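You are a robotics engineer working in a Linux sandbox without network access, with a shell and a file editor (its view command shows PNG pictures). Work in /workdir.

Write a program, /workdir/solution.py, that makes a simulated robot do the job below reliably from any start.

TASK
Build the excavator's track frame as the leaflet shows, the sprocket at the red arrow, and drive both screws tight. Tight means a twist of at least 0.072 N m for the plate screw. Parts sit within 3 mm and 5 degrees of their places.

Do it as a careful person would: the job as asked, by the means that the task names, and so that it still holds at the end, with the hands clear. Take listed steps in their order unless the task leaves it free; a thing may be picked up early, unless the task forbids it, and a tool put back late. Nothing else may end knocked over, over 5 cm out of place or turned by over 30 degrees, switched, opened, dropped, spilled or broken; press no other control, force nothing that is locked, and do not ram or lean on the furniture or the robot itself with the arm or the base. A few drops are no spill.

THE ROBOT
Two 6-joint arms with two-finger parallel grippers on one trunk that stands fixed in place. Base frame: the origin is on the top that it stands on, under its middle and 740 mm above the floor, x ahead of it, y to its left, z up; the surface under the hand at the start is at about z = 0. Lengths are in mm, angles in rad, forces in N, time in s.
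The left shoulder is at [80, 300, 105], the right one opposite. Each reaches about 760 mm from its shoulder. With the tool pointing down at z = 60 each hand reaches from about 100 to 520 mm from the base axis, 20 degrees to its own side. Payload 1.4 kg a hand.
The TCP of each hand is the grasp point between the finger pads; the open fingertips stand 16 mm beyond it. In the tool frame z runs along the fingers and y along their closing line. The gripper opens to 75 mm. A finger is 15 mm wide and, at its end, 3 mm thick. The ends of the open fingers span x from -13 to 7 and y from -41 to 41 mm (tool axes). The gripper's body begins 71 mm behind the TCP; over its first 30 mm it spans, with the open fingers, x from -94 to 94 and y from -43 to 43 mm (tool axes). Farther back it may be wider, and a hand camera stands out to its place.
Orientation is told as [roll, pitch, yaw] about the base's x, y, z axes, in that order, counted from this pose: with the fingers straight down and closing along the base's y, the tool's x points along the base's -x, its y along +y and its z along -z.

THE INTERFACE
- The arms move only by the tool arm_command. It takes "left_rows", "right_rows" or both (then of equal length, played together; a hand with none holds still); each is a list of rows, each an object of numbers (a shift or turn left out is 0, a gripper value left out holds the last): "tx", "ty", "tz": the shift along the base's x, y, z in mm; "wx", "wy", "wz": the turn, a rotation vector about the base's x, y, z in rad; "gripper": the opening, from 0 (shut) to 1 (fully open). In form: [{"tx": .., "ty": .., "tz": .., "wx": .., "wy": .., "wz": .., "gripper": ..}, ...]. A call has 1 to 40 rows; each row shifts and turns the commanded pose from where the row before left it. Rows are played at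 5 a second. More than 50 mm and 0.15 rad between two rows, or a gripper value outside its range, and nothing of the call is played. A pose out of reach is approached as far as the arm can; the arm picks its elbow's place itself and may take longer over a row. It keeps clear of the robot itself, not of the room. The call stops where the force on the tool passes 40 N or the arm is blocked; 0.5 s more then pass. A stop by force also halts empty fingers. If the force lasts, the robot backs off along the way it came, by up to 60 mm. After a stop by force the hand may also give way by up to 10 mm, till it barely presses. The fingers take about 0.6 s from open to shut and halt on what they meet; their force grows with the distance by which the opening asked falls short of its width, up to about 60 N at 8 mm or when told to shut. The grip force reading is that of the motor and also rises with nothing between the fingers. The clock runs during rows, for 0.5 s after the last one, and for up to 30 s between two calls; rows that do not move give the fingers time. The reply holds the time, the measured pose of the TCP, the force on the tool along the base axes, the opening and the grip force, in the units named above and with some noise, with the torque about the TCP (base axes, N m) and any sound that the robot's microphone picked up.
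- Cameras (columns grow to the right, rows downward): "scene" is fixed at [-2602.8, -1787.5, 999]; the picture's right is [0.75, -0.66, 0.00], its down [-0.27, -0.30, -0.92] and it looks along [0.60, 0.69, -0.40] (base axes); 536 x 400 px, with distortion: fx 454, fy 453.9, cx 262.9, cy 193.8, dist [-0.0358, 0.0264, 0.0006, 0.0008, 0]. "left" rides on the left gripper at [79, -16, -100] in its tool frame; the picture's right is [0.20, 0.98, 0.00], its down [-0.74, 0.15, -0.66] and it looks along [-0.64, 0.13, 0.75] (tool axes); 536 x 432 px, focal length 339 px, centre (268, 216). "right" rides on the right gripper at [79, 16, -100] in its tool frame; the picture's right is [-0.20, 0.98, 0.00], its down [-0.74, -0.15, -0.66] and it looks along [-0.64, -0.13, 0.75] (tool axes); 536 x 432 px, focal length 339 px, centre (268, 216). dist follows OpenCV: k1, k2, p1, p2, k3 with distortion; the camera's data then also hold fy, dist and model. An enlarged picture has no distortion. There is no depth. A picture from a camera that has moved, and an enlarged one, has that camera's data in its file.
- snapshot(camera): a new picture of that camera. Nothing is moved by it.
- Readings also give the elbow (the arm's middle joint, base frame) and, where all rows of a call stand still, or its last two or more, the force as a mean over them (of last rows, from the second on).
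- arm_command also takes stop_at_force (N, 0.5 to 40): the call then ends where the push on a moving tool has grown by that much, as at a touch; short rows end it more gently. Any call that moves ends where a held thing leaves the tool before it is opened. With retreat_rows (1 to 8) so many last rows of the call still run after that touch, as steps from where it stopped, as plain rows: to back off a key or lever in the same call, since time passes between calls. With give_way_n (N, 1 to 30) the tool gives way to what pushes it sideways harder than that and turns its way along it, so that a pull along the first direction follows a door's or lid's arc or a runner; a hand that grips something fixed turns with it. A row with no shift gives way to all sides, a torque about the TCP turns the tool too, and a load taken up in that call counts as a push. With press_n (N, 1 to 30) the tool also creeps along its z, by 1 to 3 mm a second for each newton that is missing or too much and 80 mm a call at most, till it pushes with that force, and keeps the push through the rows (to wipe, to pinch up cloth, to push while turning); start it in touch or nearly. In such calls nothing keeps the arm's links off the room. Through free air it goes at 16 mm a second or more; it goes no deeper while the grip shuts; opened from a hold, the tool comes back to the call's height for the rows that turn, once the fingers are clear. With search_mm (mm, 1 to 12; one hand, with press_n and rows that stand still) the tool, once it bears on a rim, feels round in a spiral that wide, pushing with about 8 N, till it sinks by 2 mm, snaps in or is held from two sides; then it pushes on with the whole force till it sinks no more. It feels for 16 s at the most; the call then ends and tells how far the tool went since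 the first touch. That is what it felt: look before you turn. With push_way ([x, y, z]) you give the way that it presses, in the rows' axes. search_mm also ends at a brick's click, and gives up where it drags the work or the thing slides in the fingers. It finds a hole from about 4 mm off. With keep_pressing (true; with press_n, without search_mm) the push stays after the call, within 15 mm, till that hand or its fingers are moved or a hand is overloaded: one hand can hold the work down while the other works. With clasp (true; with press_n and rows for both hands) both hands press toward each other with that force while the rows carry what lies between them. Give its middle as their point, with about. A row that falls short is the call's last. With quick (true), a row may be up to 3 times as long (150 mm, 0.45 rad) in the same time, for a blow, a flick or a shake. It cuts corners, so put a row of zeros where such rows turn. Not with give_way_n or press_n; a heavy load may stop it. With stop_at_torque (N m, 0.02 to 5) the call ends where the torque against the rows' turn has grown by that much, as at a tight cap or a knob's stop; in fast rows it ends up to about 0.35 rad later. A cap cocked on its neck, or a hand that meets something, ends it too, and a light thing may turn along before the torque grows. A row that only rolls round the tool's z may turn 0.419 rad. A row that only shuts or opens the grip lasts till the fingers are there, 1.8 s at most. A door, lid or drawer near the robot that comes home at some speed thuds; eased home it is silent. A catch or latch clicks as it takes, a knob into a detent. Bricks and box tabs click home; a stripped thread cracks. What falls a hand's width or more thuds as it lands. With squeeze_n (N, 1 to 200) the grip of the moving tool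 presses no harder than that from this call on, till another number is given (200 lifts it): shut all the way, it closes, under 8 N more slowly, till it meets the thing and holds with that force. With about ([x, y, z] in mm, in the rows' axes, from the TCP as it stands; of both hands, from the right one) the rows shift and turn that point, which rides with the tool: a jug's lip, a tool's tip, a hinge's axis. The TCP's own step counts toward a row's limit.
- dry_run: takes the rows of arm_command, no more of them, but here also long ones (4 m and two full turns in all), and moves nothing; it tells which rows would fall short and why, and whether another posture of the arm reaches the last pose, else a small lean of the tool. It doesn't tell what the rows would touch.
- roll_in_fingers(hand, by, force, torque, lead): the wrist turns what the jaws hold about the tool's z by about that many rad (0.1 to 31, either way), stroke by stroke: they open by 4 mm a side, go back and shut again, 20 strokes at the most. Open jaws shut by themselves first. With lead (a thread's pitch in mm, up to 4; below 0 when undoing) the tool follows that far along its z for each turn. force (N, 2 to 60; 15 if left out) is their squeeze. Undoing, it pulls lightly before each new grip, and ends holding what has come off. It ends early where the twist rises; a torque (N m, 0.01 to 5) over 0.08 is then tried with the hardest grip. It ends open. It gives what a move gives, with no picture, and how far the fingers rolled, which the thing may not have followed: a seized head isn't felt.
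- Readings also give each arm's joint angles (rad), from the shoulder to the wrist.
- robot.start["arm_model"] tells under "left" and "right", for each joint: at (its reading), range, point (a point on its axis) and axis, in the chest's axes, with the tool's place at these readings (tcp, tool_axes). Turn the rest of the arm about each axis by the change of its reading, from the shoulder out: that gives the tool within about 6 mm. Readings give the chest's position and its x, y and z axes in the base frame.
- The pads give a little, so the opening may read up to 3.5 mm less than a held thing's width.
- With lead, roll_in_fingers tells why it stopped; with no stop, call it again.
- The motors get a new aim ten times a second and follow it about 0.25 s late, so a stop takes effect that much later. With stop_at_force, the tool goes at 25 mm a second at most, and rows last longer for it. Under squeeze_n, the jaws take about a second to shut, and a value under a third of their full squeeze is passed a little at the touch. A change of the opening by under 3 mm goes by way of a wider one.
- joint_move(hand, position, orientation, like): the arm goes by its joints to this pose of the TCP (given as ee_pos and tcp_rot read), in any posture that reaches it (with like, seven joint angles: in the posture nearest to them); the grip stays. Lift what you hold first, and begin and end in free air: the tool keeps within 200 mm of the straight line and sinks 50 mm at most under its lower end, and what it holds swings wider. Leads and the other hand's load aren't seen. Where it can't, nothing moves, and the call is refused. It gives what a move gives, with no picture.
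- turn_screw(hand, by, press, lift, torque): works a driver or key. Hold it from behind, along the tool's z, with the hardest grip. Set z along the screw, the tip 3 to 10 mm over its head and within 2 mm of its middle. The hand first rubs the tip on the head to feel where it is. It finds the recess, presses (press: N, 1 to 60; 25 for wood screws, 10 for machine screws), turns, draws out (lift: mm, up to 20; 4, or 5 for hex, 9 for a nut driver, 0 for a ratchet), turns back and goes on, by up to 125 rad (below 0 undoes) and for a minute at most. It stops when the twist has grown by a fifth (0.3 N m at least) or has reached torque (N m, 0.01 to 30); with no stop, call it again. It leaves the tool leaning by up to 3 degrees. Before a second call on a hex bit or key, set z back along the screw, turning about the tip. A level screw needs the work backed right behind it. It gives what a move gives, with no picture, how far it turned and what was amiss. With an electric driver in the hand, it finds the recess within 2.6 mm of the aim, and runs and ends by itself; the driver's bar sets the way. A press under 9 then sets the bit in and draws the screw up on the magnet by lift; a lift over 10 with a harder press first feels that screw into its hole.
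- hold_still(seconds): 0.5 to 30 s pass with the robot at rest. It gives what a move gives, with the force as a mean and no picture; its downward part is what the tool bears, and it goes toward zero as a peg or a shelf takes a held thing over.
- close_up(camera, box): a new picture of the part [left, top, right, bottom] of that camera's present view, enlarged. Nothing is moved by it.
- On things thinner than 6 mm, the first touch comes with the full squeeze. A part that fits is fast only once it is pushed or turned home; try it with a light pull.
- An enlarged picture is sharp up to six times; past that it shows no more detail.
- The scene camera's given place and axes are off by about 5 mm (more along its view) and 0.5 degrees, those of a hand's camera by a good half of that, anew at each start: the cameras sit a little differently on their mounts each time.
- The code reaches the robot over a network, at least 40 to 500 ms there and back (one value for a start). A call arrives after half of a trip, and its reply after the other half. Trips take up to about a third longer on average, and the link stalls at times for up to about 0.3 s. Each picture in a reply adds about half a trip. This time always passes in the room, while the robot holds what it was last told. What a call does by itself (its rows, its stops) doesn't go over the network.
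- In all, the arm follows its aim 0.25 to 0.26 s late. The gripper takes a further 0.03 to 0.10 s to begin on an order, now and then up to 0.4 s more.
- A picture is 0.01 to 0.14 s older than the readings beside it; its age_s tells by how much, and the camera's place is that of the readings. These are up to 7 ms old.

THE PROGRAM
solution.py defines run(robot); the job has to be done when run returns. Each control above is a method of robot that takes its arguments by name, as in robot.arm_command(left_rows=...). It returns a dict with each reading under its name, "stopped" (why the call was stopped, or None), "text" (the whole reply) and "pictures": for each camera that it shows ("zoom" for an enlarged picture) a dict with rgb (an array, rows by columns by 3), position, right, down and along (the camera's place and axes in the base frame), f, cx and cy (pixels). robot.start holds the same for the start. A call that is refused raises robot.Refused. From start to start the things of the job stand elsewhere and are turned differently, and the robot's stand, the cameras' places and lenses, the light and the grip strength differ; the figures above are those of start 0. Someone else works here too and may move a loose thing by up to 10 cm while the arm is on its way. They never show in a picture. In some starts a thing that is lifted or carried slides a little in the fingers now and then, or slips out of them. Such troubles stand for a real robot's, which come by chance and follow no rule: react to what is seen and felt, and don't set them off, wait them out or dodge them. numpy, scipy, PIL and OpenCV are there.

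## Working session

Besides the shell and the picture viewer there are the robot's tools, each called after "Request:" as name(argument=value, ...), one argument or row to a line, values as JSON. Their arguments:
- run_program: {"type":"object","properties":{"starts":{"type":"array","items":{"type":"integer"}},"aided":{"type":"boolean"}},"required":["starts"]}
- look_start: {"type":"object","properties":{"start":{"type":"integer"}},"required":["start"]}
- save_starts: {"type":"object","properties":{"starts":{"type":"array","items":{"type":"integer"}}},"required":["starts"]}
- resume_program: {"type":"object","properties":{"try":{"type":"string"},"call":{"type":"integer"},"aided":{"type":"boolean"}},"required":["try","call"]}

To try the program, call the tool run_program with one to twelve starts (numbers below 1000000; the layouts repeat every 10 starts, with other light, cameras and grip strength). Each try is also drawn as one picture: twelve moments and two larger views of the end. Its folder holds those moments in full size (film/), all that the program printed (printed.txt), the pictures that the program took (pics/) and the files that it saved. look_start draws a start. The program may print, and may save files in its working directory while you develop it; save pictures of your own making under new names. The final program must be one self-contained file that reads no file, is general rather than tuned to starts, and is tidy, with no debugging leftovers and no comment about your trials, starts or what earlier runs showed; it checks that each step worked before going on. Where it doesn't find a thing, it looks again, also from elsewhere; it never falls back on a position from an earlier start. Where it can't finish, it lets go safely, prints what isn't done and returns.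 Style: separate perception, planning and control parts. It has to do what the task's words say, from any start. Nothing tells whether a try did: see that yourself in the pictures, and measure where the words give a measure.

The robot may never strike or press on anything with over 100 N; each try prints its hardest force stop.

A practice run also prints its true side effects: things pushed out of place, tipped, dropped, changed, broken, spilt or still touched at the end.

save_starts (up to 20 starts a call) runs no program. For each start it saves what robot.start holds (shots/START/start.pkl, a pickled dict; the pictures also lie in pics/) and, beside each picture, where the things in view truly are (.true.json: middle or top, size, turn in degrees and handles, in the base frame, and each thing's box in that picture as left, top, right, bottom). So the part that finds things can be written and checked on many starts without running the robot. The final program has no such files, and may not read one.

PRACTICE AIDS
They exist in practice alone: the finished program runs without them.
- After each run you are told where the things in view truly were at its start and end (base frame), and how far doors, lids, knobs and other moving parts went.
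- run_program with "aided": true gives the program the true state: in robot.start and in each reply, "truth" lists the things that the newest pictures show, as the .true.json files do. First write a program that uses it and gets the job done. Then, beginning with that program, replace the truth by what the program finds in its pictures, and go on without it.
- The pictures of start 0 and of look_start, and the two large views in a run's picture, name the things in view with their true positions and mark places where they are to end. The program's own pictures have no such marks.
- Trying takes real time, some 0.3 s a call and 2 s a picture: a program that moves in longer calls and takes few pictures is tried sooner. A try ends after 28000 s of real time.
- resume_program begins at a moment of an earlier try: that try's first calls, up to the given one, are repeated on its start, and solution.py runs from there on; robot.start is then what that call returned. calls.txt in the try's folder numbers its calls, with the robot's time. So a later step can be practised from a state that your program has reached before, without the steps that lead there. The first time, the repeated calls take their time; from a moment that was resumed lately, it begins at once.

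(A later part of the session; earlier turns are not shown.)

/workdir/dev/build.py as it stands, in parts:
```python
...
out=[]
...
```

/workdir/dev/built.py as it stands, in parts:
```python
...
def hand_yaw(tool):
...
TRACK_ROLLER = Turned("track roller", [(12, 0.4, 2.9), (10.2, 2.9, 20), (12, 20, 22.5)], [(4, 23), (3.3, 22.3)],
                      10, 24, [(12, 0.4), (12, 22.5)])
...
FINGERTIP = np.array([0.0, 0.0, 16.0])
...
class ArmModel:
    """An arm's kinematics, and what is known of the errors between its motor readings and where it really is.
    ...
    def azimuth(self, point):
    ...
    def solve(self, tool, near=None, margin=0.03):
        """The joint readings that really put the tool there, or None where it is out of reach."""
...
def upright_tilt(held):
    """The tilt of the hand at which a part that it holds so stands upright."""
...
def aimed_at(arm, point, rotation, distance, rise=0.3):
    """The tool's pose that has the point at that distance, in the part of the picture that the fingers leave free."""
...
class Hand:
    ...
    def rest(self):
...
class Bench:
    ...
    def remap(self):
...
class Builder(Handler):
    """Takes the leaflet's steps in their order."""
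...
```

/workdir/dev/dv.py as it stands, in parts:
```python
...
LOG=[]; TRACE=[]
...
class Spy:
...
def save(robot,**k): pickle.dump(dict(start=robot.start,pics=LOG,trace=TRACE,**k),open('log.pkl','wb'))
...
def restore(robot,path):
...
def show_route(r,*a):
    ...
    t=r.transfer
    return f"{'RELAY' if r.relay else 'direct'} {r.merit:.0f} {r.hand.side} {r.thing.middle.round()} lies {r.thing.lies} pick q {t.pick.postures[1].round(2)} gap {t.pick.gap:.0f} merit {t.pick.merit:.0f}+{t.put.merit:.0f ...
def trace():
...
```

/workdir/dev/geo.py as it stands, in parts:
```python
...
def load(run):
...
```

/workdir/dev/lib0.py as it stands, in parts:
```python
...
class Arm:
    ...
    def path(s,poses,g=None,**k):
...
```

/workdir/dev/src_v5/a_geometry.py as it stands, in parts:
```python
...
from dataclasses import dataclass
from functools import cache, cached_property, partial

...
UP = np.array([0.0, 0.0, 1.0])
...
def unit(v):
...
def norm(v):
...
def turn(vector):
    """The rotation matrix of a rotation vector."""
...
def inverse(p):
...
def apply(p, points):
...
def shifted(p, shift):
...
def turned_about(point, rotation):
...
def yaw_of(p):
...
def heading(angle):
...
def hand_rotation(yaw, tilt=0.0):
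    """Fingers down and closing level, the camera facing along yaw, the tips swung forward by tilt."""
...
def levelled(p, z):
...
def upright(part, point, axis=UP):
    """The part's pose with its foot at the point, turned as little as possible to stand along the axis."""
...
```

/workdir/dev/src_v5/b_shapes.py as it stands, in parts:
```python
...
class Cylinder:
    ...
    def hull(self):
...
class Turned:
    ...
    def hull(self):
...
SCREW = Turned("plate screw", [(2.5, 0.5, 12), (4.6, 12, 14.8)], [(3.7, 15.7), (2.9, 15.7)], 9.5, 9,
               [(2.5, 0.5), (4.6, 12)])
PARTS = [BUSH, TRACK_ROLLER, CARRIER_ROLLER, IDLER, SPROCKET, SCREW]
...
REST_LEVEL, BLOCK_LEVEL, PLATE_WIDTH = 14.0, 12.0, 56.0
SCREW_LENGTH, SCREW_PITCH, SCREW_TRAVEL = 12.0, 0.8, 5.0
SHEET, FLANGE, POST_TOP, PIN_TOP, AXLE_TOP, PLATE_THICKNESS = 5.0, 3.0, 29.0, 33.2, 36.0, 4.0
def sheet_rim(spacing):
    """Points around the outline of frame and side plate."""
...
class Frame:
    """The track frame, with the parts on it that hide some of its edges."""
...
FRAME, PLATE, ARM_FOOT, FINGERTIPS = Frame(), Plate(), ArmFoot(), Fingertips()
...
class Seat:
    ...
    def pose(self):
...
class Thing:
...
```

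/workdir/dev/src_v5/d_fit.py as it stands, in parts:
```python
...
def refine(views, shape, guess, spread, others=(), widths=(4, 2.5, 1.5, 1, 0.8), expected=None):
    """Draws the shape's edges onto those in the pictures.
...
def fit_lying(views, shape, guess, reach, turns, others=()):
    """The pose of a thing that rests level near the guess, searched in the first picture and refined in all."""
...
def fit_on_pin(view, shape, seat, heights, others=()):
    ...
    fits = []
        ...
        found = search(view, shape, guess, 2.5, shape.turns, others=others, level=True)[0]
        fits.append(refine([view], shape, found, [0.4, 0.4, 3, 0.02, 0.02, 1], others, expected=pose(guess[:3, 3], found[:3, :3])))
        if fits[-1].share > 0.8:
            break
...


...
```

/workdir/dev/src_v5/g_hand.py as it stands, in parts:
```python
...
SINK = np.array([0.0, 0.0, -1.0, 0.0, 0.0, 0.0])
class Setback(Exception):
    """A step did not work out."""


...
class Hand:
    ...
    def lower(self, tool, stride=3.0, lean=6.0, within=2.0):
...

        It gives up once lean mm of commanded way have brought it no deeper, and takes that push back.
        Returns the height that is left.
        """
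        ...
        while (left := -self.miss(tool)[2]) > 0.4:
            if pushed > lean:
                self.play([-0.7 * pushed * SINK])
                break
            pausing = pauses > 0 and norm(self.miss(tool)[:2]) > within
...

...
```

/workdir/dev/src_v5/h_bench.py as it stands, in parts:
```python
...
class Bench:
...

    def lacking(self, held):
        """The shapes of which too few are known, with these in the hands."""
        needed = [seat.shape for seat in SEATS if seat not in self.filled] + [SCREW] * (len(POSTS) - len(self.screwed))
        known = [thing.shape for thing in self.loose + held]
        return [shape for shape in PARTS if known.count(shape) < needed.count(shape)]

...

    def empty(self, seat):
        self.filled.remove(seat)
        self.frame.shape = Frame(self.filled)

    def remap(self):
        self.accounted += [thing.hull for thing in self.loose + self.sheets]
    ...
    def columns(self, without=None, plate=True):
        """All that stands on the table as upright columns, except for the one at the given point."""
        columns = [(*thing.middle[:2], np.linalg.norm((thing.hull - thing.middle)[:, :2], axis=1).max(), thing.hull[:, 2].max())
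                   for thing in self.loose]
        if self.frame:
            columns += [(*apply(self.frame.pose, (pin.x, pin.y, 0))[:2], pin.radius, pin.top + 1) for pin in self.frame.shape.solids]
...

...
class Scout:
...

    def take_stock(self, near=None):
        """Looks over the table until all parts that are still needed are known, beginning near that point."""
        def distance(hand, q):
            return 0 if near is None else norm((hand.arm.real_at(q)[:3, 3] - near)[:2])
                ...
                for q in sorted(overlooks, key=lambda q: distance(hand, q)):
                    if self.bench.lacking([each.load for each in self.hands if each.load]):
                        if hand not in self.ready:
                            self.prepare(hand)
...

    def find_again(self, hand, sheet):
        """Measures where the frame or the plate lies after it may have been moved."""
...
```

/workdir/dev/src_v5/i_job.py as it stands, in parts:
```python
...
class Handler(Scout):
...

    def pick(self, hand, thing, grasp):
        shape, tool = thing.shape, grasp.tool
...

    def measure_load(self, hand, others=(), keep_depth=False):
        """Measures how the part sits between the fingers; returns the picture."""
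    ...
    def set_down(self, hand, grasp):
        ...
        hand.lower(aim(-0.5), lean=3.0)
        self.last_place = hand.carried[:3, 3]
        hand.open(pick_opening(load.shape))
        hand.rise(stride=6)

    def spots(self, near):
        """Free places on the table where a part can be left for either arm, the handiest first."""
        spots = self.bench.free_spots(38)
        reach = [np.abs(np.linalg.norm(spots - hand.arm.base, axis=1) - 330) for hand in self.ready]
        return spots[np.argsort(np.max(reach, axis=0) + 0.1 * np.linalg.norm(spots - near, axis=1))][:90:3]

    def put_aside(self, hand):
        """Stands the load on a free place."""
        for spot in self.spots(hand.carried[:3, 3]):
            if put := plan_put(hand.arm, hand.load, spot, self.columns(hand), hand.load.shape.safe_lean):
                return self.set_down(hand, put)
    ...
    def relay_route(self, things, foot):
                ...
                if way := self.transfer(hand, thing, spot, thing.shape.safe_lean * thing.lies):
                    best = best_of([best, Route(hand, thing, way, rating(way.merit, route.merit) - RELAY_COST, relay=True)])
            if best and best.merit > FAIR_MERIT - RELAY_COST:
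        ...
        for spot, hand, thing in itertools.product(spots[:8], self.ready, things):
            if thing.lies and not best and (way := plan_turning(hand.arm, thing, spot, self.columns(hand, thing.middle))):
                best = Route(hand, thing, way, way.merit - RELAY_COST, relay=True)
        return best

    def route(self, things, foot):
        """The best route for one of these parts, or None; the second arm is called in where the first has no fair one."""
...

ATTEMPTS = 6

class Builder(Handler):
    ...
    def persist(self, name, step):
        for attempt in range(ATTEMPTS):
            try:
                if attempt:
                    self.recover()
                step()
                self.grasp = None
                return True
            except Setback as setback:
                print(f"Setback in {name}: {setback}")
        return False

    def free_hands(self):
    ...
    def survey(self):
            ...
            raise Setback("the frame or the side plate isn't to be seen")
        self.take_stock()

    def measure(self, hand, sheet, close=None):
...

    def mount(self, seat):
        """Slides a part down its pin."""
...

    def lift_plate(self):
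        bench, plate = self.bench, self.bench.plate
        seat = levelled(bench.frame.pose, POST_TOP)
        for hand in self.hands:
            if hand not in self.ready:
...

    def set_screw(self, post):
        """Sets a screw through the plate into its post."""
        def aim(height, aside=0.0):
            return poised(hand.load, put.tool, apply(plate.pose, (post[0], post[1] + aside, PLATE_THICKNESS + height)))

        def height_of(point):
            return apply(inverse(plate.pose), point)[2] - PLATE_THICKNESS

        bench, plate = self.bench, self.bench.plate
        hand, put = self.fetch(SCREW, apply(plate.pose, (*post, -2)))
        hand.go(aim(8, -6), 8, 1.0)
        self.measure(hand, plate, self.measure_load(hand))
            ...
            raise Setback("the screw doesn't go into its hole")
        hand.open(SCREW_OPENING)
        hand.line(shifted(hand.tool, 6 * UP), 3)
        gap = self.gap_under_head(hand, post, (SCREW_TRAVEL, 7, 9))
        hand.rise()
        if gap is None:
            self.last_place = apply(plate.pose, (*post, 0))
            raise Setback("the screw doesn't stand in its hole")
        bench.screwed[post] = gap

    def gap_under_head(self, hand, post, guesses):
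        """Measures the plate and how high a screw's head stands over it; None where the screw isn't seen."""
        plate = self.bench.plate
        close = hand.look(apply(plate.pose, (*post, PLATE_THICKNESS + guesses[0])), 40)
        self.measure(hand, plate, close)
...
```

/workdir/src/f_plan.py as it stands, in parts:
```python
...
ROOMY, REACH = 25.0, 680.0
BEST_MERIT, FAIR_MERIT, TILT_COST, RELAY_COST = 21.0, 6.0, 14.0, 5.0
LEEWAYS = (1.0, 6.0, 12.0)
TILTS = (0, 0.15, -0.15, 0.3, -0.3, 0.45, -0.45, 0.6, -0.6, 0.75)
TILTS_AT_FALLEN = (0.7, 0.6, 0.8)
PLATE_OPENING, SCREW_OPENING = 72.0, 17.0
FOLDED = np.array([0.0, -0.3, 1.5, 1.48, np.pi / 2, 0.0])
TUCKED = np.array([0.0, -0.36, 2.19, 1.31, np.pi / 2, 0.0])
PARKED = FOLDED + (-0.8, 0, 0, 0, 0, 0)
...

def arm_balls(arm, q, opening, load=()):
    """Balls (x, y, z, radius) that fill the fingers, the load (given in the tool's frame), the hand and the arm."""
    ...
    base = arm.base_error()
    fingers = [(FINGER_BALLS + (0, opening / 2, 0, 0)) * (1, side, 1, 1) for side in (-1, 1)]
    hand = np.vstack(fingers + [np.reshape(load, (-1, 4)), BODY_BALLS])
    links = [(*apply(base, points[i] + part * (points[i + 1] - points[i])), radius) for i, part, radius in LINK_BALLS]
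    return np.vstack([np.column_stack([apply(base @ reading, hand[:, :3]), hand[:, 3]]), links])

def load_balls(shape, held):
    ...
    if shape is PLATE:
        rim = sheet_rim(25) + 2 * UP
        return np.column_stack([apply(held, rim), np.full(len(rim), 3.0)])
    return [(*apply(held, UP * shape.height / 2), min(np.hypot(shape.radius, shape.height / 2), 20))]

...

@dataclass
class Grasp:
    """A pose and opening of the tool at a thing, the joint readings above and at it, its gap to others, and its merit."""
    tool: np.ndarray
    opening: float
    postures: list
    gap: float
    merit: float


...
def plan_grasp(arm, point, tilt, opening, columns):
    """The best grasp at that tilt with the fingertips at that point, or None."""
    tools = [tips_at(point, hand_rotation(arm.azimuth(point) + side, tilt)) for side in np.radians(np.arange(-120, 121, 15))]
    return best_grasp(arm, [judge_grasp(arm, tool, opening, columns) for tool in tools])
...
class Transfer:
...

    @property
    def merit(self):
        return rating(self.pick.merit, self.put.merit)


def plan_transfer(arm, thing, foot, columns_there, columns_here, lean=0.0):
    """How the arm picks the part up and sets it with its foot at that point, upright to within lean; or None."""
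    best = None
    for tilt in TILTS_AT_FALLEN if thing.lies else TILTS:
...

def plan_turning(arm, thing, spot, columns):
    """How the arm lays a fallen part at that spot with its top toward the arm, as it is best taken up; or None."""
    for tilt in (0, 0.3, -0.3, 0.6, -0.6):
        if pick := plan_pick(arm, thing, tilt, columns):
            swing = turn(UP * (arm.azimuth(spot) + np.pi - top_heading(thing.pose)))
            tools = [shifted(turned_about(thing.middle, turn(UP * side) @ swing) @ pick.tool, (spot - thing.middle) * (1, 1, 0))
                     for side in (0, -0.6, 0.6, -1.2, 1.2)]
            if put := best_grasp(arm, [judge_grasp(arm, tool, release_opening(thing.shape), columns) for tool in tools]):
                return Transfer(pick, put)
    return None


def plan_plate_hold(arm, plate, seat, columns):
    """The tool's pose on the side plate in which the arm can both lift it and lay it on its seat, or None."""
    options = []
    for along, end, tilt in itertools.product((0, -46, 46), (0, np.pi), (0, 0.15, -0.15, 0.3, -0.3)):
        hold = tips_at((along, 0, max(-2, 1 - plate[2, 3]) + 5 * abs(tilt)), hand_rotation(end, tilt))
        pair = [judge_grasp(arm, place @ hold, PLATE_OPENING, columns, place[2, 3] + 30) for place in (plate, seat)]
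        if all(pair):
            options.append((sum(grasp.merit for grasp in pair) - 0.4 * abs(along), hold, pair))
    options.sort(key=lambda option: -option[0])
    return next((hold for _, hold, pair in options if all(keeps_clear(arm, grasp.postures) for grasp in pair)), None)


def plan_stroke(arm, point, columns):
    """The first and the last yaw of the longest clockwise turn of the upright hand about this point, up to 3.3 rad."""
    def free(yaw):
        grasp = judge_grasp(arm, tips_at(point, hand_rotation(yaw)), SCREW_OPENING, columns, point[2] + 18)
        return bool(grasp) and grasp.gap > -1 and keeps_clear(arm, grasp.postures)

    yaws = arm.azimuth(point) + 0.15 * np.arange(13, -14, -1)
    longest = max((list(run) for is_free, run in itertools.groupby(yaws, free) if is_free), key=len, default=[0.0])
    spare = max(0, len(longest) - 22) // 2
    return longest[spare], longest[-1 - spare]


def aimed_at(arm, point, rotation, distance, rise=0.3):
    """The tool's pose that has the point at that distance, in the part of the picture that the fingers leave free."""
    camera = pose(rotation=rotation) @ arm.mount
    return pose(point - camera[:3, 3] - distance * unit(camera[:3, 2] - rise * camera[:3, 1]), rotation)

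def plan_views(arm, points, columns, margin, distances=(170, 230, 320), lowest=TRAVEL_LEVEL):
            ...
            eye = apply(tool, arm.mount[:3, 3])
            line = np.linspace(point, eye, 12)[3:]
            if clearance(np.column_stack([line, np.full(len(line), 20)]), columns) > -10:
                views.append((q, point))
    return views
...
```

```bash
cd /workdir; cp -r src dev/src_v6; python - <<'E'
import re
def sub(f,a,b,n=1):
    s=open('src/'+f).read(); assert s.count(a)>=1,(f,a); assert n==0 or s.count(a)==n,(f,a,s.count(a)); open('src/'+f,'w').write(s.replace(a,b))

# --- fits
sub('d_fit.py','''        fits.append(refine([view], shape, found, [0.4, 0.4, 3, 0.02, 0.02, 1], others, expected=pose(guess[:3, 3], found[:3, :3])))
''','''        free = refine([view], shape, found, [1, 1, 3, 0.05, 0.05, 1], others).pose
        on_axis = pose(guess[:3, 3], found[:3, :3])
        fits.append(refine([view], shape, free, [0.4, 0.4, 3, 0.02, 0.02, 1], others, (1.2, 0.8, 0.8), on_axis))
''')
sub('b_shapes.py','''    @property
    def lies(self):
''','''    @property
    def column(self):
        """The upright column (x, y, radius, top) that holds it."""
        return *self.middle[:2], np.linalg.norm((self.hull - self.middle)[:, :2], axis=1).max(), self.hull[:, 2].max()

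    @property
    def lies(self):
''')

# --- planning
sub('f_plan.py','BEST_MERIT, FAIR_MERIT, TILT_COST, RELAY_COST = 21.0, 6.0, 14.0, 5.0','BEST_MERIT, FAIR_MERIT, POOR_MERIT, TILT_COST, RELAY_COST = 21.0, 6.0, -8.0, 14.0, 5.0')
sub('f_plan.py','''TILTS_AT_FALLEN = (0.7, 0.6, 0.8)
''','''TILTS_AT_FALLEN = (0.7, 0.6, 0.8)
COARSE_TILTS = (0, 0.3, -0.3, 0.6, -0.6)
SIDES = np.radians(np.arange(-120, 121, 15))
''')
sub('f_plan.py','''def arm_balls(arm, q, opening, load=()):''','''def finger_balls(opening):
    return np.vstack([(FINGER_BALLS + (0, opening / 2, 0, 0)) * (1, side, 1, 1) for side in (-1, 1)])


def placed_balls(place, balls):
    return np.column_stack([apply(place, balls[:, :3]), balls[:, 3]])


def balls_at(points, radius):
    return np.column_stack([points, np.full(len(points), radius)])


def arm_balls(arm, q, opening, load=()):''')
sub('f_plan.py','''    fingers = [(FINGER_BALLS + (0, opening / 2, 0, 0)) * (1, side, 1, 1) for side in (-1, 1)]
    hand = np.vstack(fingers + [np.reshape(load, (-1, 4)), BODY_BALLS])
''','''    hand = np.vstack([finger_balls(opening), np.reshape(load, (-1, 4)), BODY_BALLS])
''')
sub('f_plan.py','''np.vstack([np.column_stack([apply(base @ reading, hand[:, :3]), hand[:, 3]]), links])''','''np.vstack([placed_balls(base @ reading, hand), links])''')
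sub('f_plan.py','''        rim = sheet_rim(25) + 2 * UP
        return np.column_stack([apply(held, rim), np.full(len(rim), 3.0)])
''','''        return balls_at(apply(held, sheet_rim(25) + 2 * UP), 3.0)
''')
sub('f_plan.py','''            line = np.linspace(point, eye, 12)[3:]
            if clearance(np.column_stack([line, np.full(len(line), 20)]), columns) > -10:
''','''            if clearance(balls_at(np.linspace(point, eye, 12)[3:], 20.0), columns) > -10:
''')
sub('f_plan.py',''' for side in np.radians(np.arange(-120, 121, 15))]''',''' for side in SIDES]''')
s=open('src/f_plan.py').read()
a=s.index('def plan_turning'); b=s.index('def plan_stroke')
s=s[:a]+'''def plan_turning(arm, thing, spot, columns):
    """How the arm lays a fallen part at that spot, turned so that it can be stood up from there; or None."""
    picks = list(filter(None, (plan_pick(arm, thing, tilt, columns) for tilt in COARSE_TILTS)))
    best = None
    for angle in np.radians(np.arange(0, 360, 30)) if picks else ():
        move = shifted(turned_about(thing.middle, turn(UP * angle)), (spot - thing.middle) * (1, 1, 0))
        onward = plan_pick(arm, Thing(thing.shape, move @ thing.pose), TILTS_AT_FALLEN[0], columns)
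        for pick in picks if onward else ():
            if put := best_grasp(arm, [judge_grasp(arm, move @ pick.tool, release_opening(thing.shape), columns)]):
                put.merit = min(put.merit, onward.merit)
                best = best_of([best, Transfer(pick, put)])
    return best


def shoving_ways(thing, columns):
    """The best few free shifts over the table that bring a part to where it has clearly more room."""
    def room(way):
        return sum(gap_to(balls_at([foot + way + level * UP], 0.0), columns) for level in (5, 100))

    def tightest(way):
        return gap_to(balls_at(np.linspace(foot, foot + way, 8) + 5 * UP, thing.column[2]), columns)

    foot = thing.middle * (1, 1, 0)
    ways = [length * heading(angle) for length in (35, 60) for angle in np.radians(np.arange(0, 360, 15))]
    return sorted((way for way in ways if tightest(way) > min(3, tightest(0) - 1) and room(way) > room(0) + 15), key=room)[-14:]


def plan_shove(arm, thing, columns):
    """How the arm's fingertips push a part over the table to where it has more room, or None."""
    radius, shoves = thing.column[2], []
    for way, side, tilt in itertools.product(shoving_ways(thing, columns), SIDES, COARSE_TILTS):
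        tool = tips_at((*thing.middle[:2], 4.5), hand_rotation(arm.azimuth(thing.middle) + side, tilt))
        for back in np.arange(radius, radius + 24, 1.5):
            behind = shifted(tool, -back * unit(way))
            if gap_to(placed_balls(behind, finger_balls(radius)), np.array([thing.column])) > 3:
                ends = [judge_grasp(arm, shifted(behind, part * way), radius, columns) for part in (0, 1.1)]
                if all(ends):
                    ends[0].merit += 0.1 * norm(way) - 0.6 * (back - radius)
                    shoves.append(Transfer(*ends))
                break
    shoves.sort(key=lambda shove: -shove.merit)
    return next((shove for shove in shoves if all(keeps_clear(arm, end.postures) for end in (shove.pick, shove.put))), None)


def plan_plate_hold(arm, plate, seat, columns):
    """The tool's pose on the side plate in which the arm can both lift it and lay it on its seat, or None."""
    options = []
    for along, end, tilt in itertools.product((0, -46, 46), (0, np.pi), (0, 0.15, -0.15, 0.3, -0.3)):
        edges = apply(plate, [(along, side * PLATE_WIDTH / 2, 0) for side in (-1, 1)])
        tips = (*edges.mean(0)[:2], max(edges[:, 2].min() - 2, 1) + 5 * abs(tilt))
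        hold = inverse(plate) @ tips_at(tips, hand_rotation(yaw_of(plate) + end, tilt))
        pair = [judge_grasp(arm, place @ hold, PLATE_OPENING, columns, place[2, 3] + 30) for place in (plate, seat)]
        if all(pair):
            options.append((sum(grasp.merit for grasp in pair) - 0.4 * abs(along), hold, pair))
    options.sort(key=lambda option: -option[0])
    return next((hold for _, hold, pair in options if all(keeps_clear(arm, grasp.postures) for grasp in pair)), None)


'''+s[b:]
open('src/f_plan.py','w').write(s)

# --- hand
sub('g_hand.py','''        It gives up once lean mm of commanded way have brought it no deeper, and takes that push back.
''','''        It gives up once lean mm of commanded way have brought it no deeper or it bears hard, and takes that push back.
''')
sub('g_hand.py','''            if pushed > lean:
                self.play([-0.7 * pushed * SINK])
''','''            if pushed > lean or self.push > 22:
                self.play([-0.7 * max(pushed, 3.0) * SINK])
''')

# --- bench
sub('h_bench.py','''        columns = [(*thing.middle[:2], np.linalg.norm((thing.hull - thing.middle)[:, :2], axis=1).max(), thing.hull[:, 2].max())
                   for thing in self.loose]
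''','''        columns = [thing.column for thing in self.loose]
''')
sub('h_bench.py','''    def empty(self, seat):
        self.filled.remove(seat)
        self.frame.shape = Frame(self.filled)

''','''    def forget(self, point):
        """Takes the loose part at that point off the list."""
        self.loose = [thing for thing in self.loose if norm((thing.middle - point)[:2]) > 8]

''')
sub('h_bench.py','''    def take_stock(self, near=None):
        """Looks over the table until all parts that are still needed are known, beginning near that point."""
''','''    def take_stock(self, shapes, near=None):
        """Looks over the table until all parts of these shapes that are still needed are known, beginning near that point."""
''')
sub('h_bench.py','''                    if self.bench.lacking([each.load for each in self.hands if each.load]):
''','''                    if set(shapes) & set(self.bench.lacking()):
''')
sub('h_bench.py','''    def lacking(self, held):
        """The shapes of which too few are known, with these in the hands."""
''','''    def lacking(self):
        """The shapes of which too few are known."""
''')
sub('h_bench.py','''self.loose + held]''','''self.loose]''')
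sub('h_bench.py','''    def find_again(self''','''    def stations(self, hand, point):
        """Has the hand see a point from where it is, if that is over it, and then from two other sides."""
        if norm((hand.tool[:3, 3] - point)[:2]) < 40:
            yield
        hand.rise()
        yield from itertools.islice(self.looks_at(hand, point, 170), 2)

    def find_again(self''')

# --- job
sub('i_job.py','''@dataclass
class Route:
    """A hand's transfer of a part: to its place or, as a relay, to a spot on the way there."""
    hand: Hand
    thing: Thing
    transfer: Transfer
    merit: float
    relay: bool = False
''','''class Mode(Enum):
    DIRECT = "carried straight to its place"
    RELAY = "carried to a spot on the way there"
    SHOVE = "pushed out of a place where it can't be gripped"


@dataclass
class Route:
    """What a hand does next to get a part to its place."""
    hand: Hand
    thing: Thing
    transfer: Transfer
    merit: float
    mode: Mode = Mode.DIRECT
''')
sub('a_geometry.py','from functools','from enum import Enum\nfrom functools')
sub('i_job.py','relay=True','Mode.RELAY',0)
s=open('src/i_job.py').read()
a=s.index('    def pick(self'); b=s.index('    def measure_load')
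s=s[:a]+'''    def reach_for(self, hand, thing, grasp):
        """Brings the hand down to a grasp at a part, following what the camera shows; returns the correction."""
        shape, plate, correction = thing.shape, self.bench.plate, pose()
        turns = np.radians(np.arange(-24, 25, 6)) if thing.lies else shape.turns
        self.last_place = thing.middle
        self.approach(hand, grasp)
        self.bench.forget(thing.middle)
        for height, reach, within in ((45, 20, 3.0), (6, 4, 0.5)):
            middle = thing.middle
            hand.go(raised_to(correction @ grasp.tool, thing.hull[:, 2].max() + height), 12, within)
            view = hand.look(middle, 2 * (max(shape.radius, 12 * thing.lies) + reach) + 25)
            fit = fit_lying([view], shape, thing.pose, reach, turns, [(PLATE, plate.pose)] if plate else [])
            if not fit.good:
                raise Setback(f"the {shape.name} isn't where it was seen")
            swing = turn(UP * (top_heading(fit.pose) - top_heading(thing.pose)) * thing.lies)
            thing.pose = fit.pose if thing.lies else upright(fit.pose, fit.pose[:3, 3])
            correction = shifted(turned_about(middle, swing), thing.middle - middle) @ correction
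        if hand.lower(correction @ grasp.tool) > 3:
            raise Setback(f"something is in the way at the {shape.name}")
        return correction

    def pick(self, hand, thing, grasp):
        self.reach_for(hand, thing, grasp)
        held = inverse(hand.tool) @ thing.pose
        held[1, 3] = 0
        hand.grip(30)
        hand.load = Thing(thing.shape, held)
        if not hand.holds:
            raise Setback(f"the fingers missed the {thing.shape.name}")
        hand.rise()

    def shove(self, hand, thing, transfer):
        """Pushes a part over the table; it then has to be found anew."""
        correction = self.reach_for(hand, thing, transfer.pick)
        first, last = correction @ transfer.pick.tool, correction @ transfer.put.tool
        hand.line(last, 4)
        hand.line(shifted(last, 6 * unit((first - last)[:3, 3]) + 2 * UP), 4)
        hand.rise(stride=6)

'''+s[b:]
a=s.index('    def route(self'); b=s.index('# ====',a)
s=s[:a]+'''    def shoving_route(self, things):
        """The best route that pushes one of these parts to where it has more room, or None."""
        best = None
        for hand, thing in itertools.product(self.ready, things):
            if not (best and best.merit > FAIR_MERIT) and hand.arm.radius(thing.middle) < REACH:
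                self.make_ready(hand, thing.column[2])
                if way := plan_shove(hand.arm, thing, self.columns(hand, thing.middle)):
                    best = best_of([best, Route(hand, thing, way, way.merit, Mode.SHOVE)])
        return best

    def route(self, things, foot):
        """The best route for one of these parts, or None; the second arm is called in where the first has no fair one."""
        best = self.direct_route(things, foot)
        if not (best and best.merit > FAIR_MERIT):
            best = best_of([best, self.relay_route(things, foot)])
        if not (best and best.merit > FAIR_MERIT - RELAY_COST) and len(self.ready) < len(self.hands):
            self.prepare(self.hands[1])
            return self.route(things, foot)
        if not (best and best.merit > POOR_MERIT):
            best = best_of([best, self.shoving_route(things)])
        return best

    def follow(self, route):
        if route.mode is Mode.SHOVE:
            return self.shove(route.hand, route.thing, route.transfer)
        self.pick(route.hand, route.thing, route.transfer.pick)
        if route.mode is Mode.RELAY:
            self.set_down(route.hand, route.transfer.put)

    def fetch(self, shape, foot):
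        """Gets a part of that shape into a hand, over that point; returns the hand and the grasp that sets it there."""
        bench = self.bench
        for _ in range(7):
            if load := self.hand.load:
                put = load.shape is shape and plan_put(self.hand.arm, load, foot, self.columns(self.hand, foot))
                if put:
                    self.approach(self.hand, put)
                    return self.hand, put
                self.put_aside(self.hand)
            self.take_stock([shape], self.last_place)
            things = [thing for thing in bench.loose if thing.shape is shape]
            if not things:
                bench.mistaken.clear()
                raise Setback(f"no {shape.name} is to be seen", weight=3)
            if route := self.route(things, foot):
                self.follow(route)
            else:
                bench.mistaken += [thing.hull for thing in things]
                bench.loose = [thing for thing in bench.loose if thing not in things]
        raise Setback(f"no {shape.name} can be brought to its place", weight=2)


'''+s[b:]
open('src/i_job.py','w').write(s)
sub('g_hand.py','''    """A step did not work out."""
''','''    """A step did not work out; the weight tells how much that speaks against trying again."""

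    def __init__(self, complaint, weight=1):
        super().__init__(complaint)
        self.weight = weight
''')
sub('i_job.py','ATTEMPTS = 6','PATIENCE = 8')
sub('i_job.py','''        for attempt in range(ATTEMPTS):
            try:
                if attempt:
                    self.recover()
                step()
                self.grasp = None
                return True
            except Setback as setback:
                print(f"Setback in {name}: {setback}")
        return False
''','''        patience = PATIENCE
        while patience > 0:
            try:
                if patience < PATIENCE:
                    self.recover()
                step()
                self.grasp = None
                return True
            except Setback as setback:
                print(f"Setback in {name}: {setback}")
                patience -= setback.weight
        return False
''')
sub('i_job.py','        self.take_stock()\n','        self.take_stock(PARTS)\n')
s=open('src/i_job.py').read()
a=s.index('    def mount(self'); b=s.index('    def lift_plate')
s=s[:a]+'''    def let_go_near(self, point):
        """Whether the last part left the fingers over that point."""
        return not self.hand.load and self.last_place is not None and norm((self.last_place - point)[:2]) < 25

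    def mount(self, seat):
        """Puts a part on its seat, unless one that slipped has landed there."""
        frame = self.bench.frame
        frame.pose = levelled(frame.pose, 0.0)
        point = apply(frame.pose, (*seat.at, seat.level))
        if not (self.let_go_near(point) and self.is_seated(self.hand, seat)):
            self.slide_on(*self.fetch(seat.shape, point), seat)
            if not self.is_seated(self.hand, seat):
                raise Setback(f"the {seat.shape.name} isn't down on its seat")
        self.bench.fill(seat)

    def slide_on(self, hand, put, seat):
        """Slides the part in the hand down its pin."""
        def aim(level):
            return poised(hand.load, put.tool, apply(frame.pose, (*seat.at, level)), frame.pose[:3, 2])

        frame = self.bench.frame
        hand.go(aim(seat.pin_top + 14), 8, 1.5)
        self.measure(hand, frame, self.measure_load(hand))
        hand.go(aim(seat.pin_top + 3), 8, 0.6)
        for _ in range(5):
            hand.go(aim(seat.entry + 3), 4, 0.5)
            self.measure(hand, frame, self.measure_load(hand))
            hand.settle(aim(seat.entry + 2))
            if hand.lower(aim(seat.entry - 5), 1.5, within=0.7) < 1:
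                break
        else:
            raise Setback(f"the {seat.shape.name} doesn't go over its pin")
        hand.lower(aim(seat.level + 0.5), 5.0)
        self.last_place = hand.carried[:3, 3]
        hand.open(release_opening(seat.shape))
        hand.rise(55, 8)

    def is_seated(self, hand, seat):
        """Looks whether a part is down on that seat; one that is stuck on the pin counts as loose."""
        bench, frame = self.bench, self.bench.frame
        point = apply(frame.pose, (*seat.at, seat.level + 14))
        bench.forget(point)
        for _ in self.stations(hand, point):
            close = hand.look(point, 2 * seat.shape.radius + 50)
            self.measure(hand, frame, close)
            others = [(other.shape, frame.pose @ other.pose) for other in bench.filled if other.at != seat.at]
            fit = fit_on_pin(close, seat.shape, frame.pose @ seat.pose, (0, 4, 8, 13, 18, 23), others)
            if fit.good:
                hand.rise()
                stuck = apply(inverse(frame.pose), fit.pose[:3, 3])[2] > seat.level + 4
                bench.loose += [Thing(seat.shape, fit.pose)] * int(stuck)
                return not stuck
        return False

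'''+s[b:]
open('src/i_job.py','w').write(s)
sub('i_job.py','''    def set_screw(self, post):
        """Sets a screw through the plate into its post."""
''','''    def set_screw(self, post):
        """Sets a screw into its post, unless one that slipped has landed there."""
        point = apply(self.bench.plate.pose, (*post, -2))
        if not (self.let_go_near(point) and self.stands_in_hole(self.hand, post)):
            self.insert_screw(*self.fetch(SCREW, point), post)
            if not self.stands_in_hole(self.hand, post):
                raise Setback("the screw doesn't stand in its hole")

    def insert_screw(self, hand, put, post):
        """Feels for the plate with the screw in the hand, then sinks it through the hole."""
''')
sub('i_job.py','''        bench, plate = self.bench, self.bench.plate
        hand, put = self.fetch(SCREW, apply(plate.pose, (*post, -2)))
''','''        plate = self.bench.plate
''')
sub('i_job.py','''        hand.open(SCREW_OPENING)
        hand.line(shifted(hand.tool, 6 * UP), 3)
        gap = self.gap_under_head(hand, post, (SCREW_TRAVEL, 7, 9))
        hand.rise()
        if gap is None:
            self.last_place = apply(plate.pose, (*post, 0))
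            raise Setback("the screw doesn't stand in its hole")
        bench.screwed[post] = gap
''','''        self.last_place = hand.carried[:3, 3]
        hand.open(SCREW_OPENING)
        hand.line(shifted(hand.tool, 6 * UP), 3)

    def stands_in_hole(self, hand, post):
        """Looks whether a screw stands in that post, and notes how high."""
        for _ in self.stations(hand, apply(self.bench.plate.pose, (*post, PLATE_THICKNESS))):
            gap = self.gap_under_head(hand, post, (SCREW_TRAVEL, 7, 9))
            if gap is not None:
                hand.rise()
                self.bench.screwed[post] = gap
                return True
        return False
''')
E
cd dev; python build.py; sed -i "s/{'RELAY' if r.relay else 'direct'}/{r.mode.name}/" dv.py; python -c "import dv"; grep -n "mistaken\|lacking" ../src/*.py
```

```text
../src/h_bench.py:13:        self.map, self.accounted, self.mistaken = TableMap(), [], []
../src/h_bench.py:20:    def lacking(self):
../src/h_bench.py:182:        odd &= ~covered(view, [thing.hull for thing in bench.loose] + bench.mistaken, 6 / scale)
../src/h_bench.py:204:                    if set(shapes) & set(self.bench.lacking()):
../src/i_job.py:188:                bench.mistaken.clear()
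../src/i_job.py:193:                bench.mistaken += [thing.hull for thing in things]
```

```bash
cd /workdir; python - <<'E'
s=open('src/i_job.py').read()
a='''            if thing.lies and not best and (way := plan_turning(hand.arm, thing, spot, self.columns(hand, thing.middle))):
                best = Route(hand, thing, way, way.merit - RELAY_COST, Mode.RELAY)
'''
b='''            if thing.lies and not (best and best.merit > FAIR_MERIT - 2 * RELAY_COST):
                way = plan_turning(hand.arm, thing, spot, self.columns(hand, thing.middle))
                best = best_of([best, way and Route(hand, thing, way, way.merit - 2 * RELAY_COST, Mode.RELAY)])
'''
assert a in s
open('src/i_job.py','w').write(s.replace(a,b))
E
cd dev; python build.py; cat > t_sh.py <<'E'
from dv import *
from t_carve import remake
for run in ('038_start15','038_start19'):
    _,M,n=remake(run); J=restore(None,run+'/ck_8.pkl'); J.bench.map=M; J.bench.remap()
    th=[t for t in J.bench.loose if t.shape is TRACK_ROLLER][0]
    for h in J.hands:
        h.arm.leeway=lambda a,b:12
        C=J.columns(h,th.middle); t0=time.time()
        print(run,h.side,th.middle.round(),[(round(np.degrees(np.arctan2(w[1],w[0]))),round(norm(w))) for w in shoving_ways(th,C)])
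        s=plan_shove(h.arm,th,C)
        print(time.time()-t0, s and (round(s.merit,1),apply(s.pick.tool,FINGERTIP).round(),apply(s.put.tool,FINGERTIP).round(),round(np.degrees(hand_yaw(s.pick.tool))),round(upright_tilt(inverse(s.pick.tool)),2),round(s.pick.gap),round(s.put.gap)))
E
python t_sh.py
```

```text
038_start15 right [ 110. -393.   11.] [(-120, 35), (60, 60), (45, 60), (-90, 35), (-135, 60), (-105, 35), (-90, 60), (-120, 60), (-105, 60)]
6.6230995655059814 None
038_start15 left [ 110. -393.   11.] [(-165, 35), (45, 60), (-150, 35), (-105, 35), (-75, 60), (-135, 35), (180, 60), (-120, 35), (-165, 60), (-90, 60), (-150, 60), (-105, 60), (-135, 60), (-120, 60)]
10.57966947555542 None
038_start19 right [ 58. 175.  12.] [(-120, 35), (-15, 60), (-75, 35), (-105, 35), (-90, 35), (-150, 60), (-30, 60), (-105, 60), (-120, 60), (-45, 60), (-135, 60), (-90, 60), (-60, 60), (-75, 60)]
10.175968408584595 (np.float64(0.5), array([ 80., 187.,   4.]), array([ 23., 154.,   4.]), -30, -0.6, 3, 13)
038_start19 left [ 58. 175.  12.] [(-15, 60), (-75, 35), (-105, 35), (-90, 35), (-165, 60), (-30, 60), (-150, 60), (-105, 60), (-120, 60), (-45, 60), (-135, 60), (-90, 60), (-60, 60), (-75, 60)]
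9.460557460784912 (np.float64(15.3), array([ 33., 181.,   4.]), array([ 97., 164.,   4.]), -151, -0.0, 7, 14)
```

```bash
cd /workdir/dev; cat > t_sh2.py <<'E'
from dv import *
from t_carve import remake
import os
run='038_start15'
_,M,n=remake(run); J=restore(None,run+'/ck_8.pkl'); J.bench.map=M; J.bench.remap()
th=[t for t in J.bench.loose if t.shape is TRACK_ROLLER][0]; h=J.hands[0]; arm=h.arm
C=J.columns(h,th.middle); print(th.column)
pickle.dump((C,),open('/tmp/C.pkl','wb'))
def worst(q,op):
    B=arm_balls(arm,q,op); g=[(gap_to(B[i:i+1],C),i) for i in range(len(B))]; g,i=min(g)
    j=np.argmin([gap_to(B[i:i+1],C[k:k+1]) for k in range(len(C))]); return f"{g:.0f} ball {i} {B[i].round()} col {C[j].round()}"
r=th.column[2]
for wa in (-120,-105):
  way=35*heading(np.radians(wa))
  for yaw in (-90,-105,-120,-135,-150):
    for tilt in (-.3,0,.3):
        tool=tips_at((*th.middle[:2],4.5),hand_rotation(np.radians(yaw),tilt))
        for back in np.arange(r,r+40,1.5):
            b=shifted(tool,-back*unit(way))
            if gap_to(placed_balls(b,finger_balls(r)),np.array([th.column]))>3: break
        qs=[arm.solve(t) for t in (b,raised_to(b,75),shifted(b,1.1*way))]
        print(wa,yaw,tilt,round(back),[q is not None and worst(q,r) for q in qs])
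E
python t_sh2.py | cut -c1-250
```

```text
(np.float64(110.01616586100175), np.float64(-392.8836763033406), np.float64(12.009252765027984), np.float64(22.216827042961224))
-120 -90 -0.3 45 ['-27 ball 27 [ 195. -434.   81.   23.] col [ 192. -432.    8.  230.]', '-28 ball 27 [ 195. -433.  152.   23.] col [ 192. -432.    8.  230.]', '-26 ball 31 [ 176. -433.   92.   23.] col [ 180. -432.    8.  230.]']
-120 -90 0 36 ['-28 ball 27 [ 191. -417.  102.   23.] col [ 192. -420.    8.  230.]', '-27 ball 27 [ 191. -416.  173.   23.] col [ 192. -420.    8.  230.]', '-27 ball 36 [  95. -322.  129.   26.] col [  60. -300.   45.  130.]']
-120 -90 0.3 30 ['-14 ball 27 [ 189. -391.  114.   23.] col [ 192. -408.    8.  230.]', '-14 ball 27 [ 188. -391.  185.   23.] col [ 192. -408.    8.  230.]', '-38 ball 36 [  93. -295.  102.   26.] col [  60. -300.   45.  130.]']
-120 -105 -0.3 45 ['-25 ball 31 [ 181. -414.   92.   23.] col [ 180. -420.    8.  230.]', '-24 ball 31 [ 181. -414.  163.   23.] col [ 180. -420.    8.  230.]', '-13 ball 31 [ 162. -447.   92.   23.] col [ 180. -444.    8.  230.]']
-120 -105 0 35 ['-26 ball 27 [ 175. -432.  102.   23.] col [ 180. -432.    8.  230.]', '-25 ball 27 [ 174. -432.  173.   23.] col [ 180. -432.    8.  230.]', '-15 ball 31 [ 164. -431.  102.   23.] col [ 180. -432.    8.  230.]']
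-120 -105 0.3 27 ['-23 ball 28 [  68. -344.  102.   23.] col [  60. -300.   45.  130.]', '-20 ball 27 [ 179. -409.  184.   23.] col [ 180. -420.    8.  230.]', '-16 ball 31 [ 168. -410.  103.   23.] col [ 180. -420.    8.  230.]']
-120 -120 -0.3 41 ['-14 ball 10 [  93. -388.   55.   14.] col [  60. -362.   41.   55.]', '-13 ball 31 [ 162. -428.  163.   23.] col [ 180. -432.    8.  230.]', '-5 ball 11 [  82. -405.   61.   14.] col [  60. -362.   41.   55.]']
-120 -120 0 29 ['-21 ball 31 [ 170. -416.  102.   23.] col [ 180. -420.    8.  230.]', '-20 ball 31 [ 170. -415.  173.   23.] col [ 180. -420.    8.  230.]', '-2 ball 11 [  85. -402.   66.   14.] col [  60. -362.   41.   55.]']
-120 -120 0.3 24 ['-32 ball 28 [  76. -333.  101.   23.] col [  60. -300.   45.  130.]', '-16 ball 27 [ 165. -424.  184.   23.] col [ 180. -420.    8.  230.]', '-14 ball 31 [ 163. -429.  103.   23.] col [ 180. -432.    8.  230.]']
-120 -135 -0.3 45 ['-25 ball 28 [  58. -343.   91.   23.] col [  60. -300.   45.  130.]', '4 ball 31 [ 145. -430.  163.   23.] col [ 180. -432.    8.  230.]', '-10 ball 10 [  69. -406.   55.   14.] col [  60. -362.   41.   55.]']
-120 -135 0 35 ['-33 ball 28 [  72. -333.  100.   23.] col [  60. -300.   45.  130.]', '-11 ball 31 [ 160. -420.  173.   23.] col [ 180. -420.    8.  230.]', '-3 ball 11 [  90. -391.   66.   14.] col [  60. -362.   41.   55.]']
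-120 -135 0.3 27 ['-33 ball 28 [  90. -319.  101.   23.] col [  60. -300.   45.  130.]', False, '-14 ball 28 [  70. -353.  101.   23.] col [  60. -300.   45.  130.]']
-120 -150 -0.3 45 ['-44 ball 28 [  63. -324.   91.   23.] col [  60. -300.   45.  130.]', '-2 ball 24 [  34. -341.  151.   23.] col [  60. -300.   45.  130.]', '-14 ball 10 [  66. -394.   55.   14.] col [  60. -362.   41.   55.]']
-120 -150 0 36 ['-38 ball 28 [  83. -318.  101.   23.] col [  60. -300.   45.  130.]', '4 ball 31 [ 145. -425.  173.   23.] col [ 180. -420.    8.  230.]', '-16 ball 28 [  63. -352.  100.   23.] col [  60. -300.   45.  130.]']
-120 -150 0.3 30 [False, False, '-18 ball 28 [  86. -343.  101.   23.] col [  60. -300.   45.  130.]']
-105 -90 -0.3 45 ['-26 ball 27 [ 184. -429.   81.   23.] col [ 180. -432.    8.  230.]', '-26 ball 27 [ 184. -429.  152.   23.] col [ 180. -432.    8.  230.]', '-25 ball 31 [ 174. -432.   92.   23.] col [ 180. -432.    8.  230.]']
-105 -90 0 35 ['-25 ball 27 [ 182. -415.  102.   23.] col [ 180. -420.    8.  230.]', '-25 ball 27 [ 182. -414.  173.   23.] col [ 180. -420.    8.  230.]', '-27 ball 36 [  96. -324.  129.   26.] col [  60. -300.   45.  130.]']
-105 -90 0.3 27 ['-11 ball 36 [ 105. -261.  102.   26.] col [  60. -300.   45.  130.]', '-10 ball 27 [ 180. -391.  185.   23.] col [ 192. -408.    8.  230.]', '-37 ball 36 [  94. -298.  102.   26.] col [  60. -300.   45.  130.]']
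-105 -105 -0.3 41 ['-19 ball 31 [ 169. -414.   92.   23.] col [ 180. -420.    8.  230.]', '-18 ball 31 [ 169. -413.  163.   23.] col [ 180. -420.    8.  230.]', '-10 ball 31 [ 159. -451.   92.   23.] col [ 180. -456.    8.  230.]']
-105 -105 0 29 ['-15 ball 27 [ 165. -435.  102.   23.] col [ 180. -432.    8.  230.]', '-15 ball 27 [ 164. -434.  173.   23.] col [ 180. -432.    8.  230.]', '-14 ball 31 [ 164. -438.  102.   23.] col [ 180. -432.    8.  230.]']
-105 -105 0.3 24 ['-24 ball 28 [  61. -344.  102.   23.] col [  60. -300.   45.  130.]', '-17 ball 27 [ 171. -409.  184.   23.] col [ 180. -420.    8.  230.]', '-20 ball 31 [ 170. -414.  103.   23.] col [ 180. -420.    8.  230.]']
-105 -120 -0.3 45 ['-15 ball 8 [  94. -372.   38.    9.] col [  60. -362.   41.   55.]', '-4 ball 31 [ 153. -420.  163.   23.] col [ 180. -420.    8.  230.]', '-7 ball 11 [  83. -401.   61.   14.] col [  60. -362.   41.   55.]']
-105 -120 0 35 ['-23 ball 28 [  58. -345.  100.   23.] col [  60. -300.   45.  130.]', '-11 ball 31 [ 165. -407.  172.   23.] col [ 180. -420.    8.  230.]', '-6 ball 31 [ 155. -445.  102.   23.] col [ 180. -444.    8.  230.]']
-105 -120 0.3 27 ['-39 ball 28 [  71. -327.  101.   23.] col [  60. -300.   45.  130.]', '-11 ball 27 [ 160. -419.  184.   23.] col [ 180. -420.    8.  230.]', '-18 ball 31 [ 168. -427.  103.   23.] col [ 180. -432.    8.  230.]']
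-105 -135 -0.3 45 ['-28 ball 28 [  47. -338.   91.   23.] col [  60. -300.   45.  130.]', '4 ball 11 [  91. -355.  131.   14.] col [  60. -300.   45.  130.]', '-11 ball 10 [  68. -406.   55.   14.] col [  60. -362.   41.   55.]']
-105 -135 0 36 ['-39 ball 28 [  64. -328.  100.   23.] col [  60. -300.   45.  130.]', '-2 ball 31 [ 152. -415.  173.   23.] col [ 180. -420.    8.  230.]', '-3 ball 11 [  91. -390.   66.   14.] col [  60. -362.   41.   55.]']
-105 -135 0.3 30 ['-41 ball 28 [  84. -313.  101.   23.] col [  60. -300.   45.  130.]', False, '-15 ball 28 [  73. -351.  101.   23.] col [  60. -300.   45.  130.]']
-105 -150 -0.3 41 ['-43 ball 28 [  51. -324.   91.   23.] col [  60. -300.   45.  130.]', False, '-14 ball 10 [  63. -398.   55.   14.] col [  60. -362.   41.   55.]']
-105 -150 0 35 ['-47 ball 28 [  74. -316.  101.   23.] col [  60. -300.   45.  130.]', False, '-14 ball 28 [  64. -354.  100.   23.] col [  60. -300.   45.  130.]']
-105 -150 0.3 30 ['-41 ball 24 [  69. -323.  112.   23.] col [  60. -300.   45.  130.]', False, '-16 ball 28 [  88. -344.  101.   23.] col [  60. -300.   45.  130.]']
```

```bash
cd /workdir; cat > solution.py <<'E'
import sys; sys.path.insert(0,'/workdir/dev')
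from dv import *
def run(robot):
    robot=Spy(robot); J=Builder(robot); R,L=J.hands
    out=[]
    P=np.array([300,-110,190.])
    L.swing([L.arm.solve(tips_at((300,130,260),hand_rotation(np.pi/2,-0.9)))],0)
    for yaw in (0,np.pi/2,-np.pi/2*0.9):
        q=R.arm.solve(tips_at(P,hand_rotation(yaw))); 
        if q is None: print('no',yaw); continue
        R.swing([q])
        for op in (0,38,75):
            R.open(op); R.rest(); L.rest()
            v=L.look(P+90*UP,260); out.append((len(LOG)-1,R.tool,R.q,op))
    save(robot,out=out)
E
```

```text
(no output)
```

Request:
run_program(
  starts=[0],
  aided=true,
)

```text
start 0: the program crashed; ended at 0 s after 0 calls; force stops 0; side effects: none; picture: runs/042_start0/film.png
truly, at the start (base frame, mm): track frame middle [248.0, -177.0, 18.0], turned -95.0 degrees; idler wheel middle [312.0, -535.0, 10.0], turned -172.0 degrees; side plate middle [435.0, -186.0, 16.0], turned -93.0 degrees; plate screw middle [510.0, -309.0, 8.0], turned 112.0 degrees; plate screw middle [495.0, -361.0, 8.0], turned 136.0 degrees; screw block middle [430.0, -395.0, 10.0], turned -90.0 degrees; plate rest middle [435.0, -186.0, 7.0], turned -93.0 degrees; track frame leaflet middle [638.0, -263.0, 133.0], turned -92.0 degrees; electric cross screwdriver middle [470.0, -529.0, 159.0], turned -93.0 degrees; tool block middle [468.0, -571.0, 35.0], turned -93.0 degrees; box of track bolts middle [700.0, 283.0, 29.0], turned -89.0 degrees; cross screwdriver middle [466.0, -612.0, 101.0], turned -93.0 degrees; box of shims middle [708.0, 147.0, 25.0], turned -88.0 degrees
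truly, at the end (base frame, mm): track frame middle [248.0, -177.0, 18.0], turned -95.0 degrees; idler wheel middle [312.0, -535.0, 10.0], turned -172.0 degrees; side plate middle [435.0, -186.0, 16.0], turned -93.0 degrees; plate screw middle [510.0, -309.0, 8.0], turned 112.0 degrees; plate screw middle [495.0, -361.0, 8.0], turned 136.0 degrees; screw block middle [430.0, -395.0, 10.0], turned -90.0 degrees; plate rest middle [435.0, -186.0, 7.0], turned -93.0 degrees; track frame leaflet middle [638.0, -263.0, 133.0], turned -92.0 degrees; electric cross screwdriver middle [470.0, -529.0, 159.0], turned -93.0 degrees; tool block middle [468.0, -571.0, 35.0], turned -93.0 degrees; box of track bolts middle [700.0, 283.0, 29.0], turned -89.0 degrees; cross screwdriver middle [466.0, -612.0, 101.0], turned -93.0 degrees; box of shims middle [708.0, 147.0, 25.0], turned -88.0 degrees
Traceback (most recent call last):
  File "solution.py", line 7, in run
    L.swing([L.arm.solve(tips_at((300,130,260),hand_rotation(np.pi/2,-0.9)))],0)
    ~~~~~~~^^^^^^^^^^^^^^^^^^^^^^^^^^^^^^^^^^^^^^^^^^^^^^^^^^^^^^^^^^^^^^^^^^^^^
  File "/workdir/dev/built.py", line 1589, in swing
    self.play(steps_between(self.readings_along(way)) + [STILL] * 2, opening)
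                            ~~~~~~~~~~~~~~~~~~~^^^^^
  File "/workdir/dev/built.py", line 1560, in readings_along
    steps = np.array(steps_between([self.arm.forward(q)[0] for q in np.linspace(start, goal, 9)]))
                                                                    ~~~~~~~~~~~^^^^^^^^^^^^^^^^
TypeError: unsupported operand type(s) for -: 'NoneType' and 'float'
```

```bash
cd /workdir; cat > solution.py <<'E'
import sys; sys.path.insert(0,'/workdir/dev')
from dv import *
def plan(L,P):
    best=[]
    for yaw in np.radians(np.arange(-180,180,15)):
        for tilt in (-.9,-.7,-.5,-.3,.3,.6,.9,1.2):
            for d in (300,360):
                t=aimed_at(L,P+90*UP,hand_rotation(yaw,tilt),d); q=L.solve(t)
                if q is None: continue
                eye=apply(t,L.mount[:3,3]); s=unit(P+90*UP-eye)
                if t[1,3]>P[1]+170 and t[2,3]>100: best.append((abs(s[2]),q,s))
    return sorted(best,key=lambda b:b[0])
def run(robot):
    robot=Spy(robot); J=Builder(robot); R,L=J.hands
    out=[]
    P=np.array([330,-140,170.])
    _,q,s=plan(L.arm,P)[0]; print(s)
    L.swing([q],0)
    a=np.arctan2(-s[1],-s[0])
    for yaw in (a,a-np.pi/2,a-np.pi):
        q=R.arm.solve(tips_at(P,hand_rotation(yaw))); 
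        if q is None: print('no',yaw); continue
        R.swing([q])
        for op in (0,38,75):
            R.open(op); R.rest(); L.rest()
            v=L.look(P+90*UP,260); out.append((len(LOG)-1,R.tool,R.q,op))
    save(robot,out=out)
E
cd dev; python - <<'E'
import sys; sys.path.insert(0,'/workdir')
from dv import *
import solution
st=pickle.load(open('/workdir/shots/0/start.pkl','rb')); L=ArmModel(st,'left')
for b in solution.plan(L,np.array([330,-140,170.]))[:3]: print(b)
E
```

```text
(np.float64(0.04710902478629454), array([ 0.37,  0.37,  0.99,  1.49,  0.38, -1.28]), array([-0.18, -0.98,  0.05]))
(np.float64(0.04710902478629456), array([ 0.45, -0.12,  1.65,  0.75,  0.57, -0.65]), array([ 0.09, -1.  ,  0.05]))
(np.float64(0.047109024786294564), array([ 0.48, -0.56,  2.  ,  0.64,  0.81, -0.38]), array([ 0.34, -0.94,  0.05]))
```

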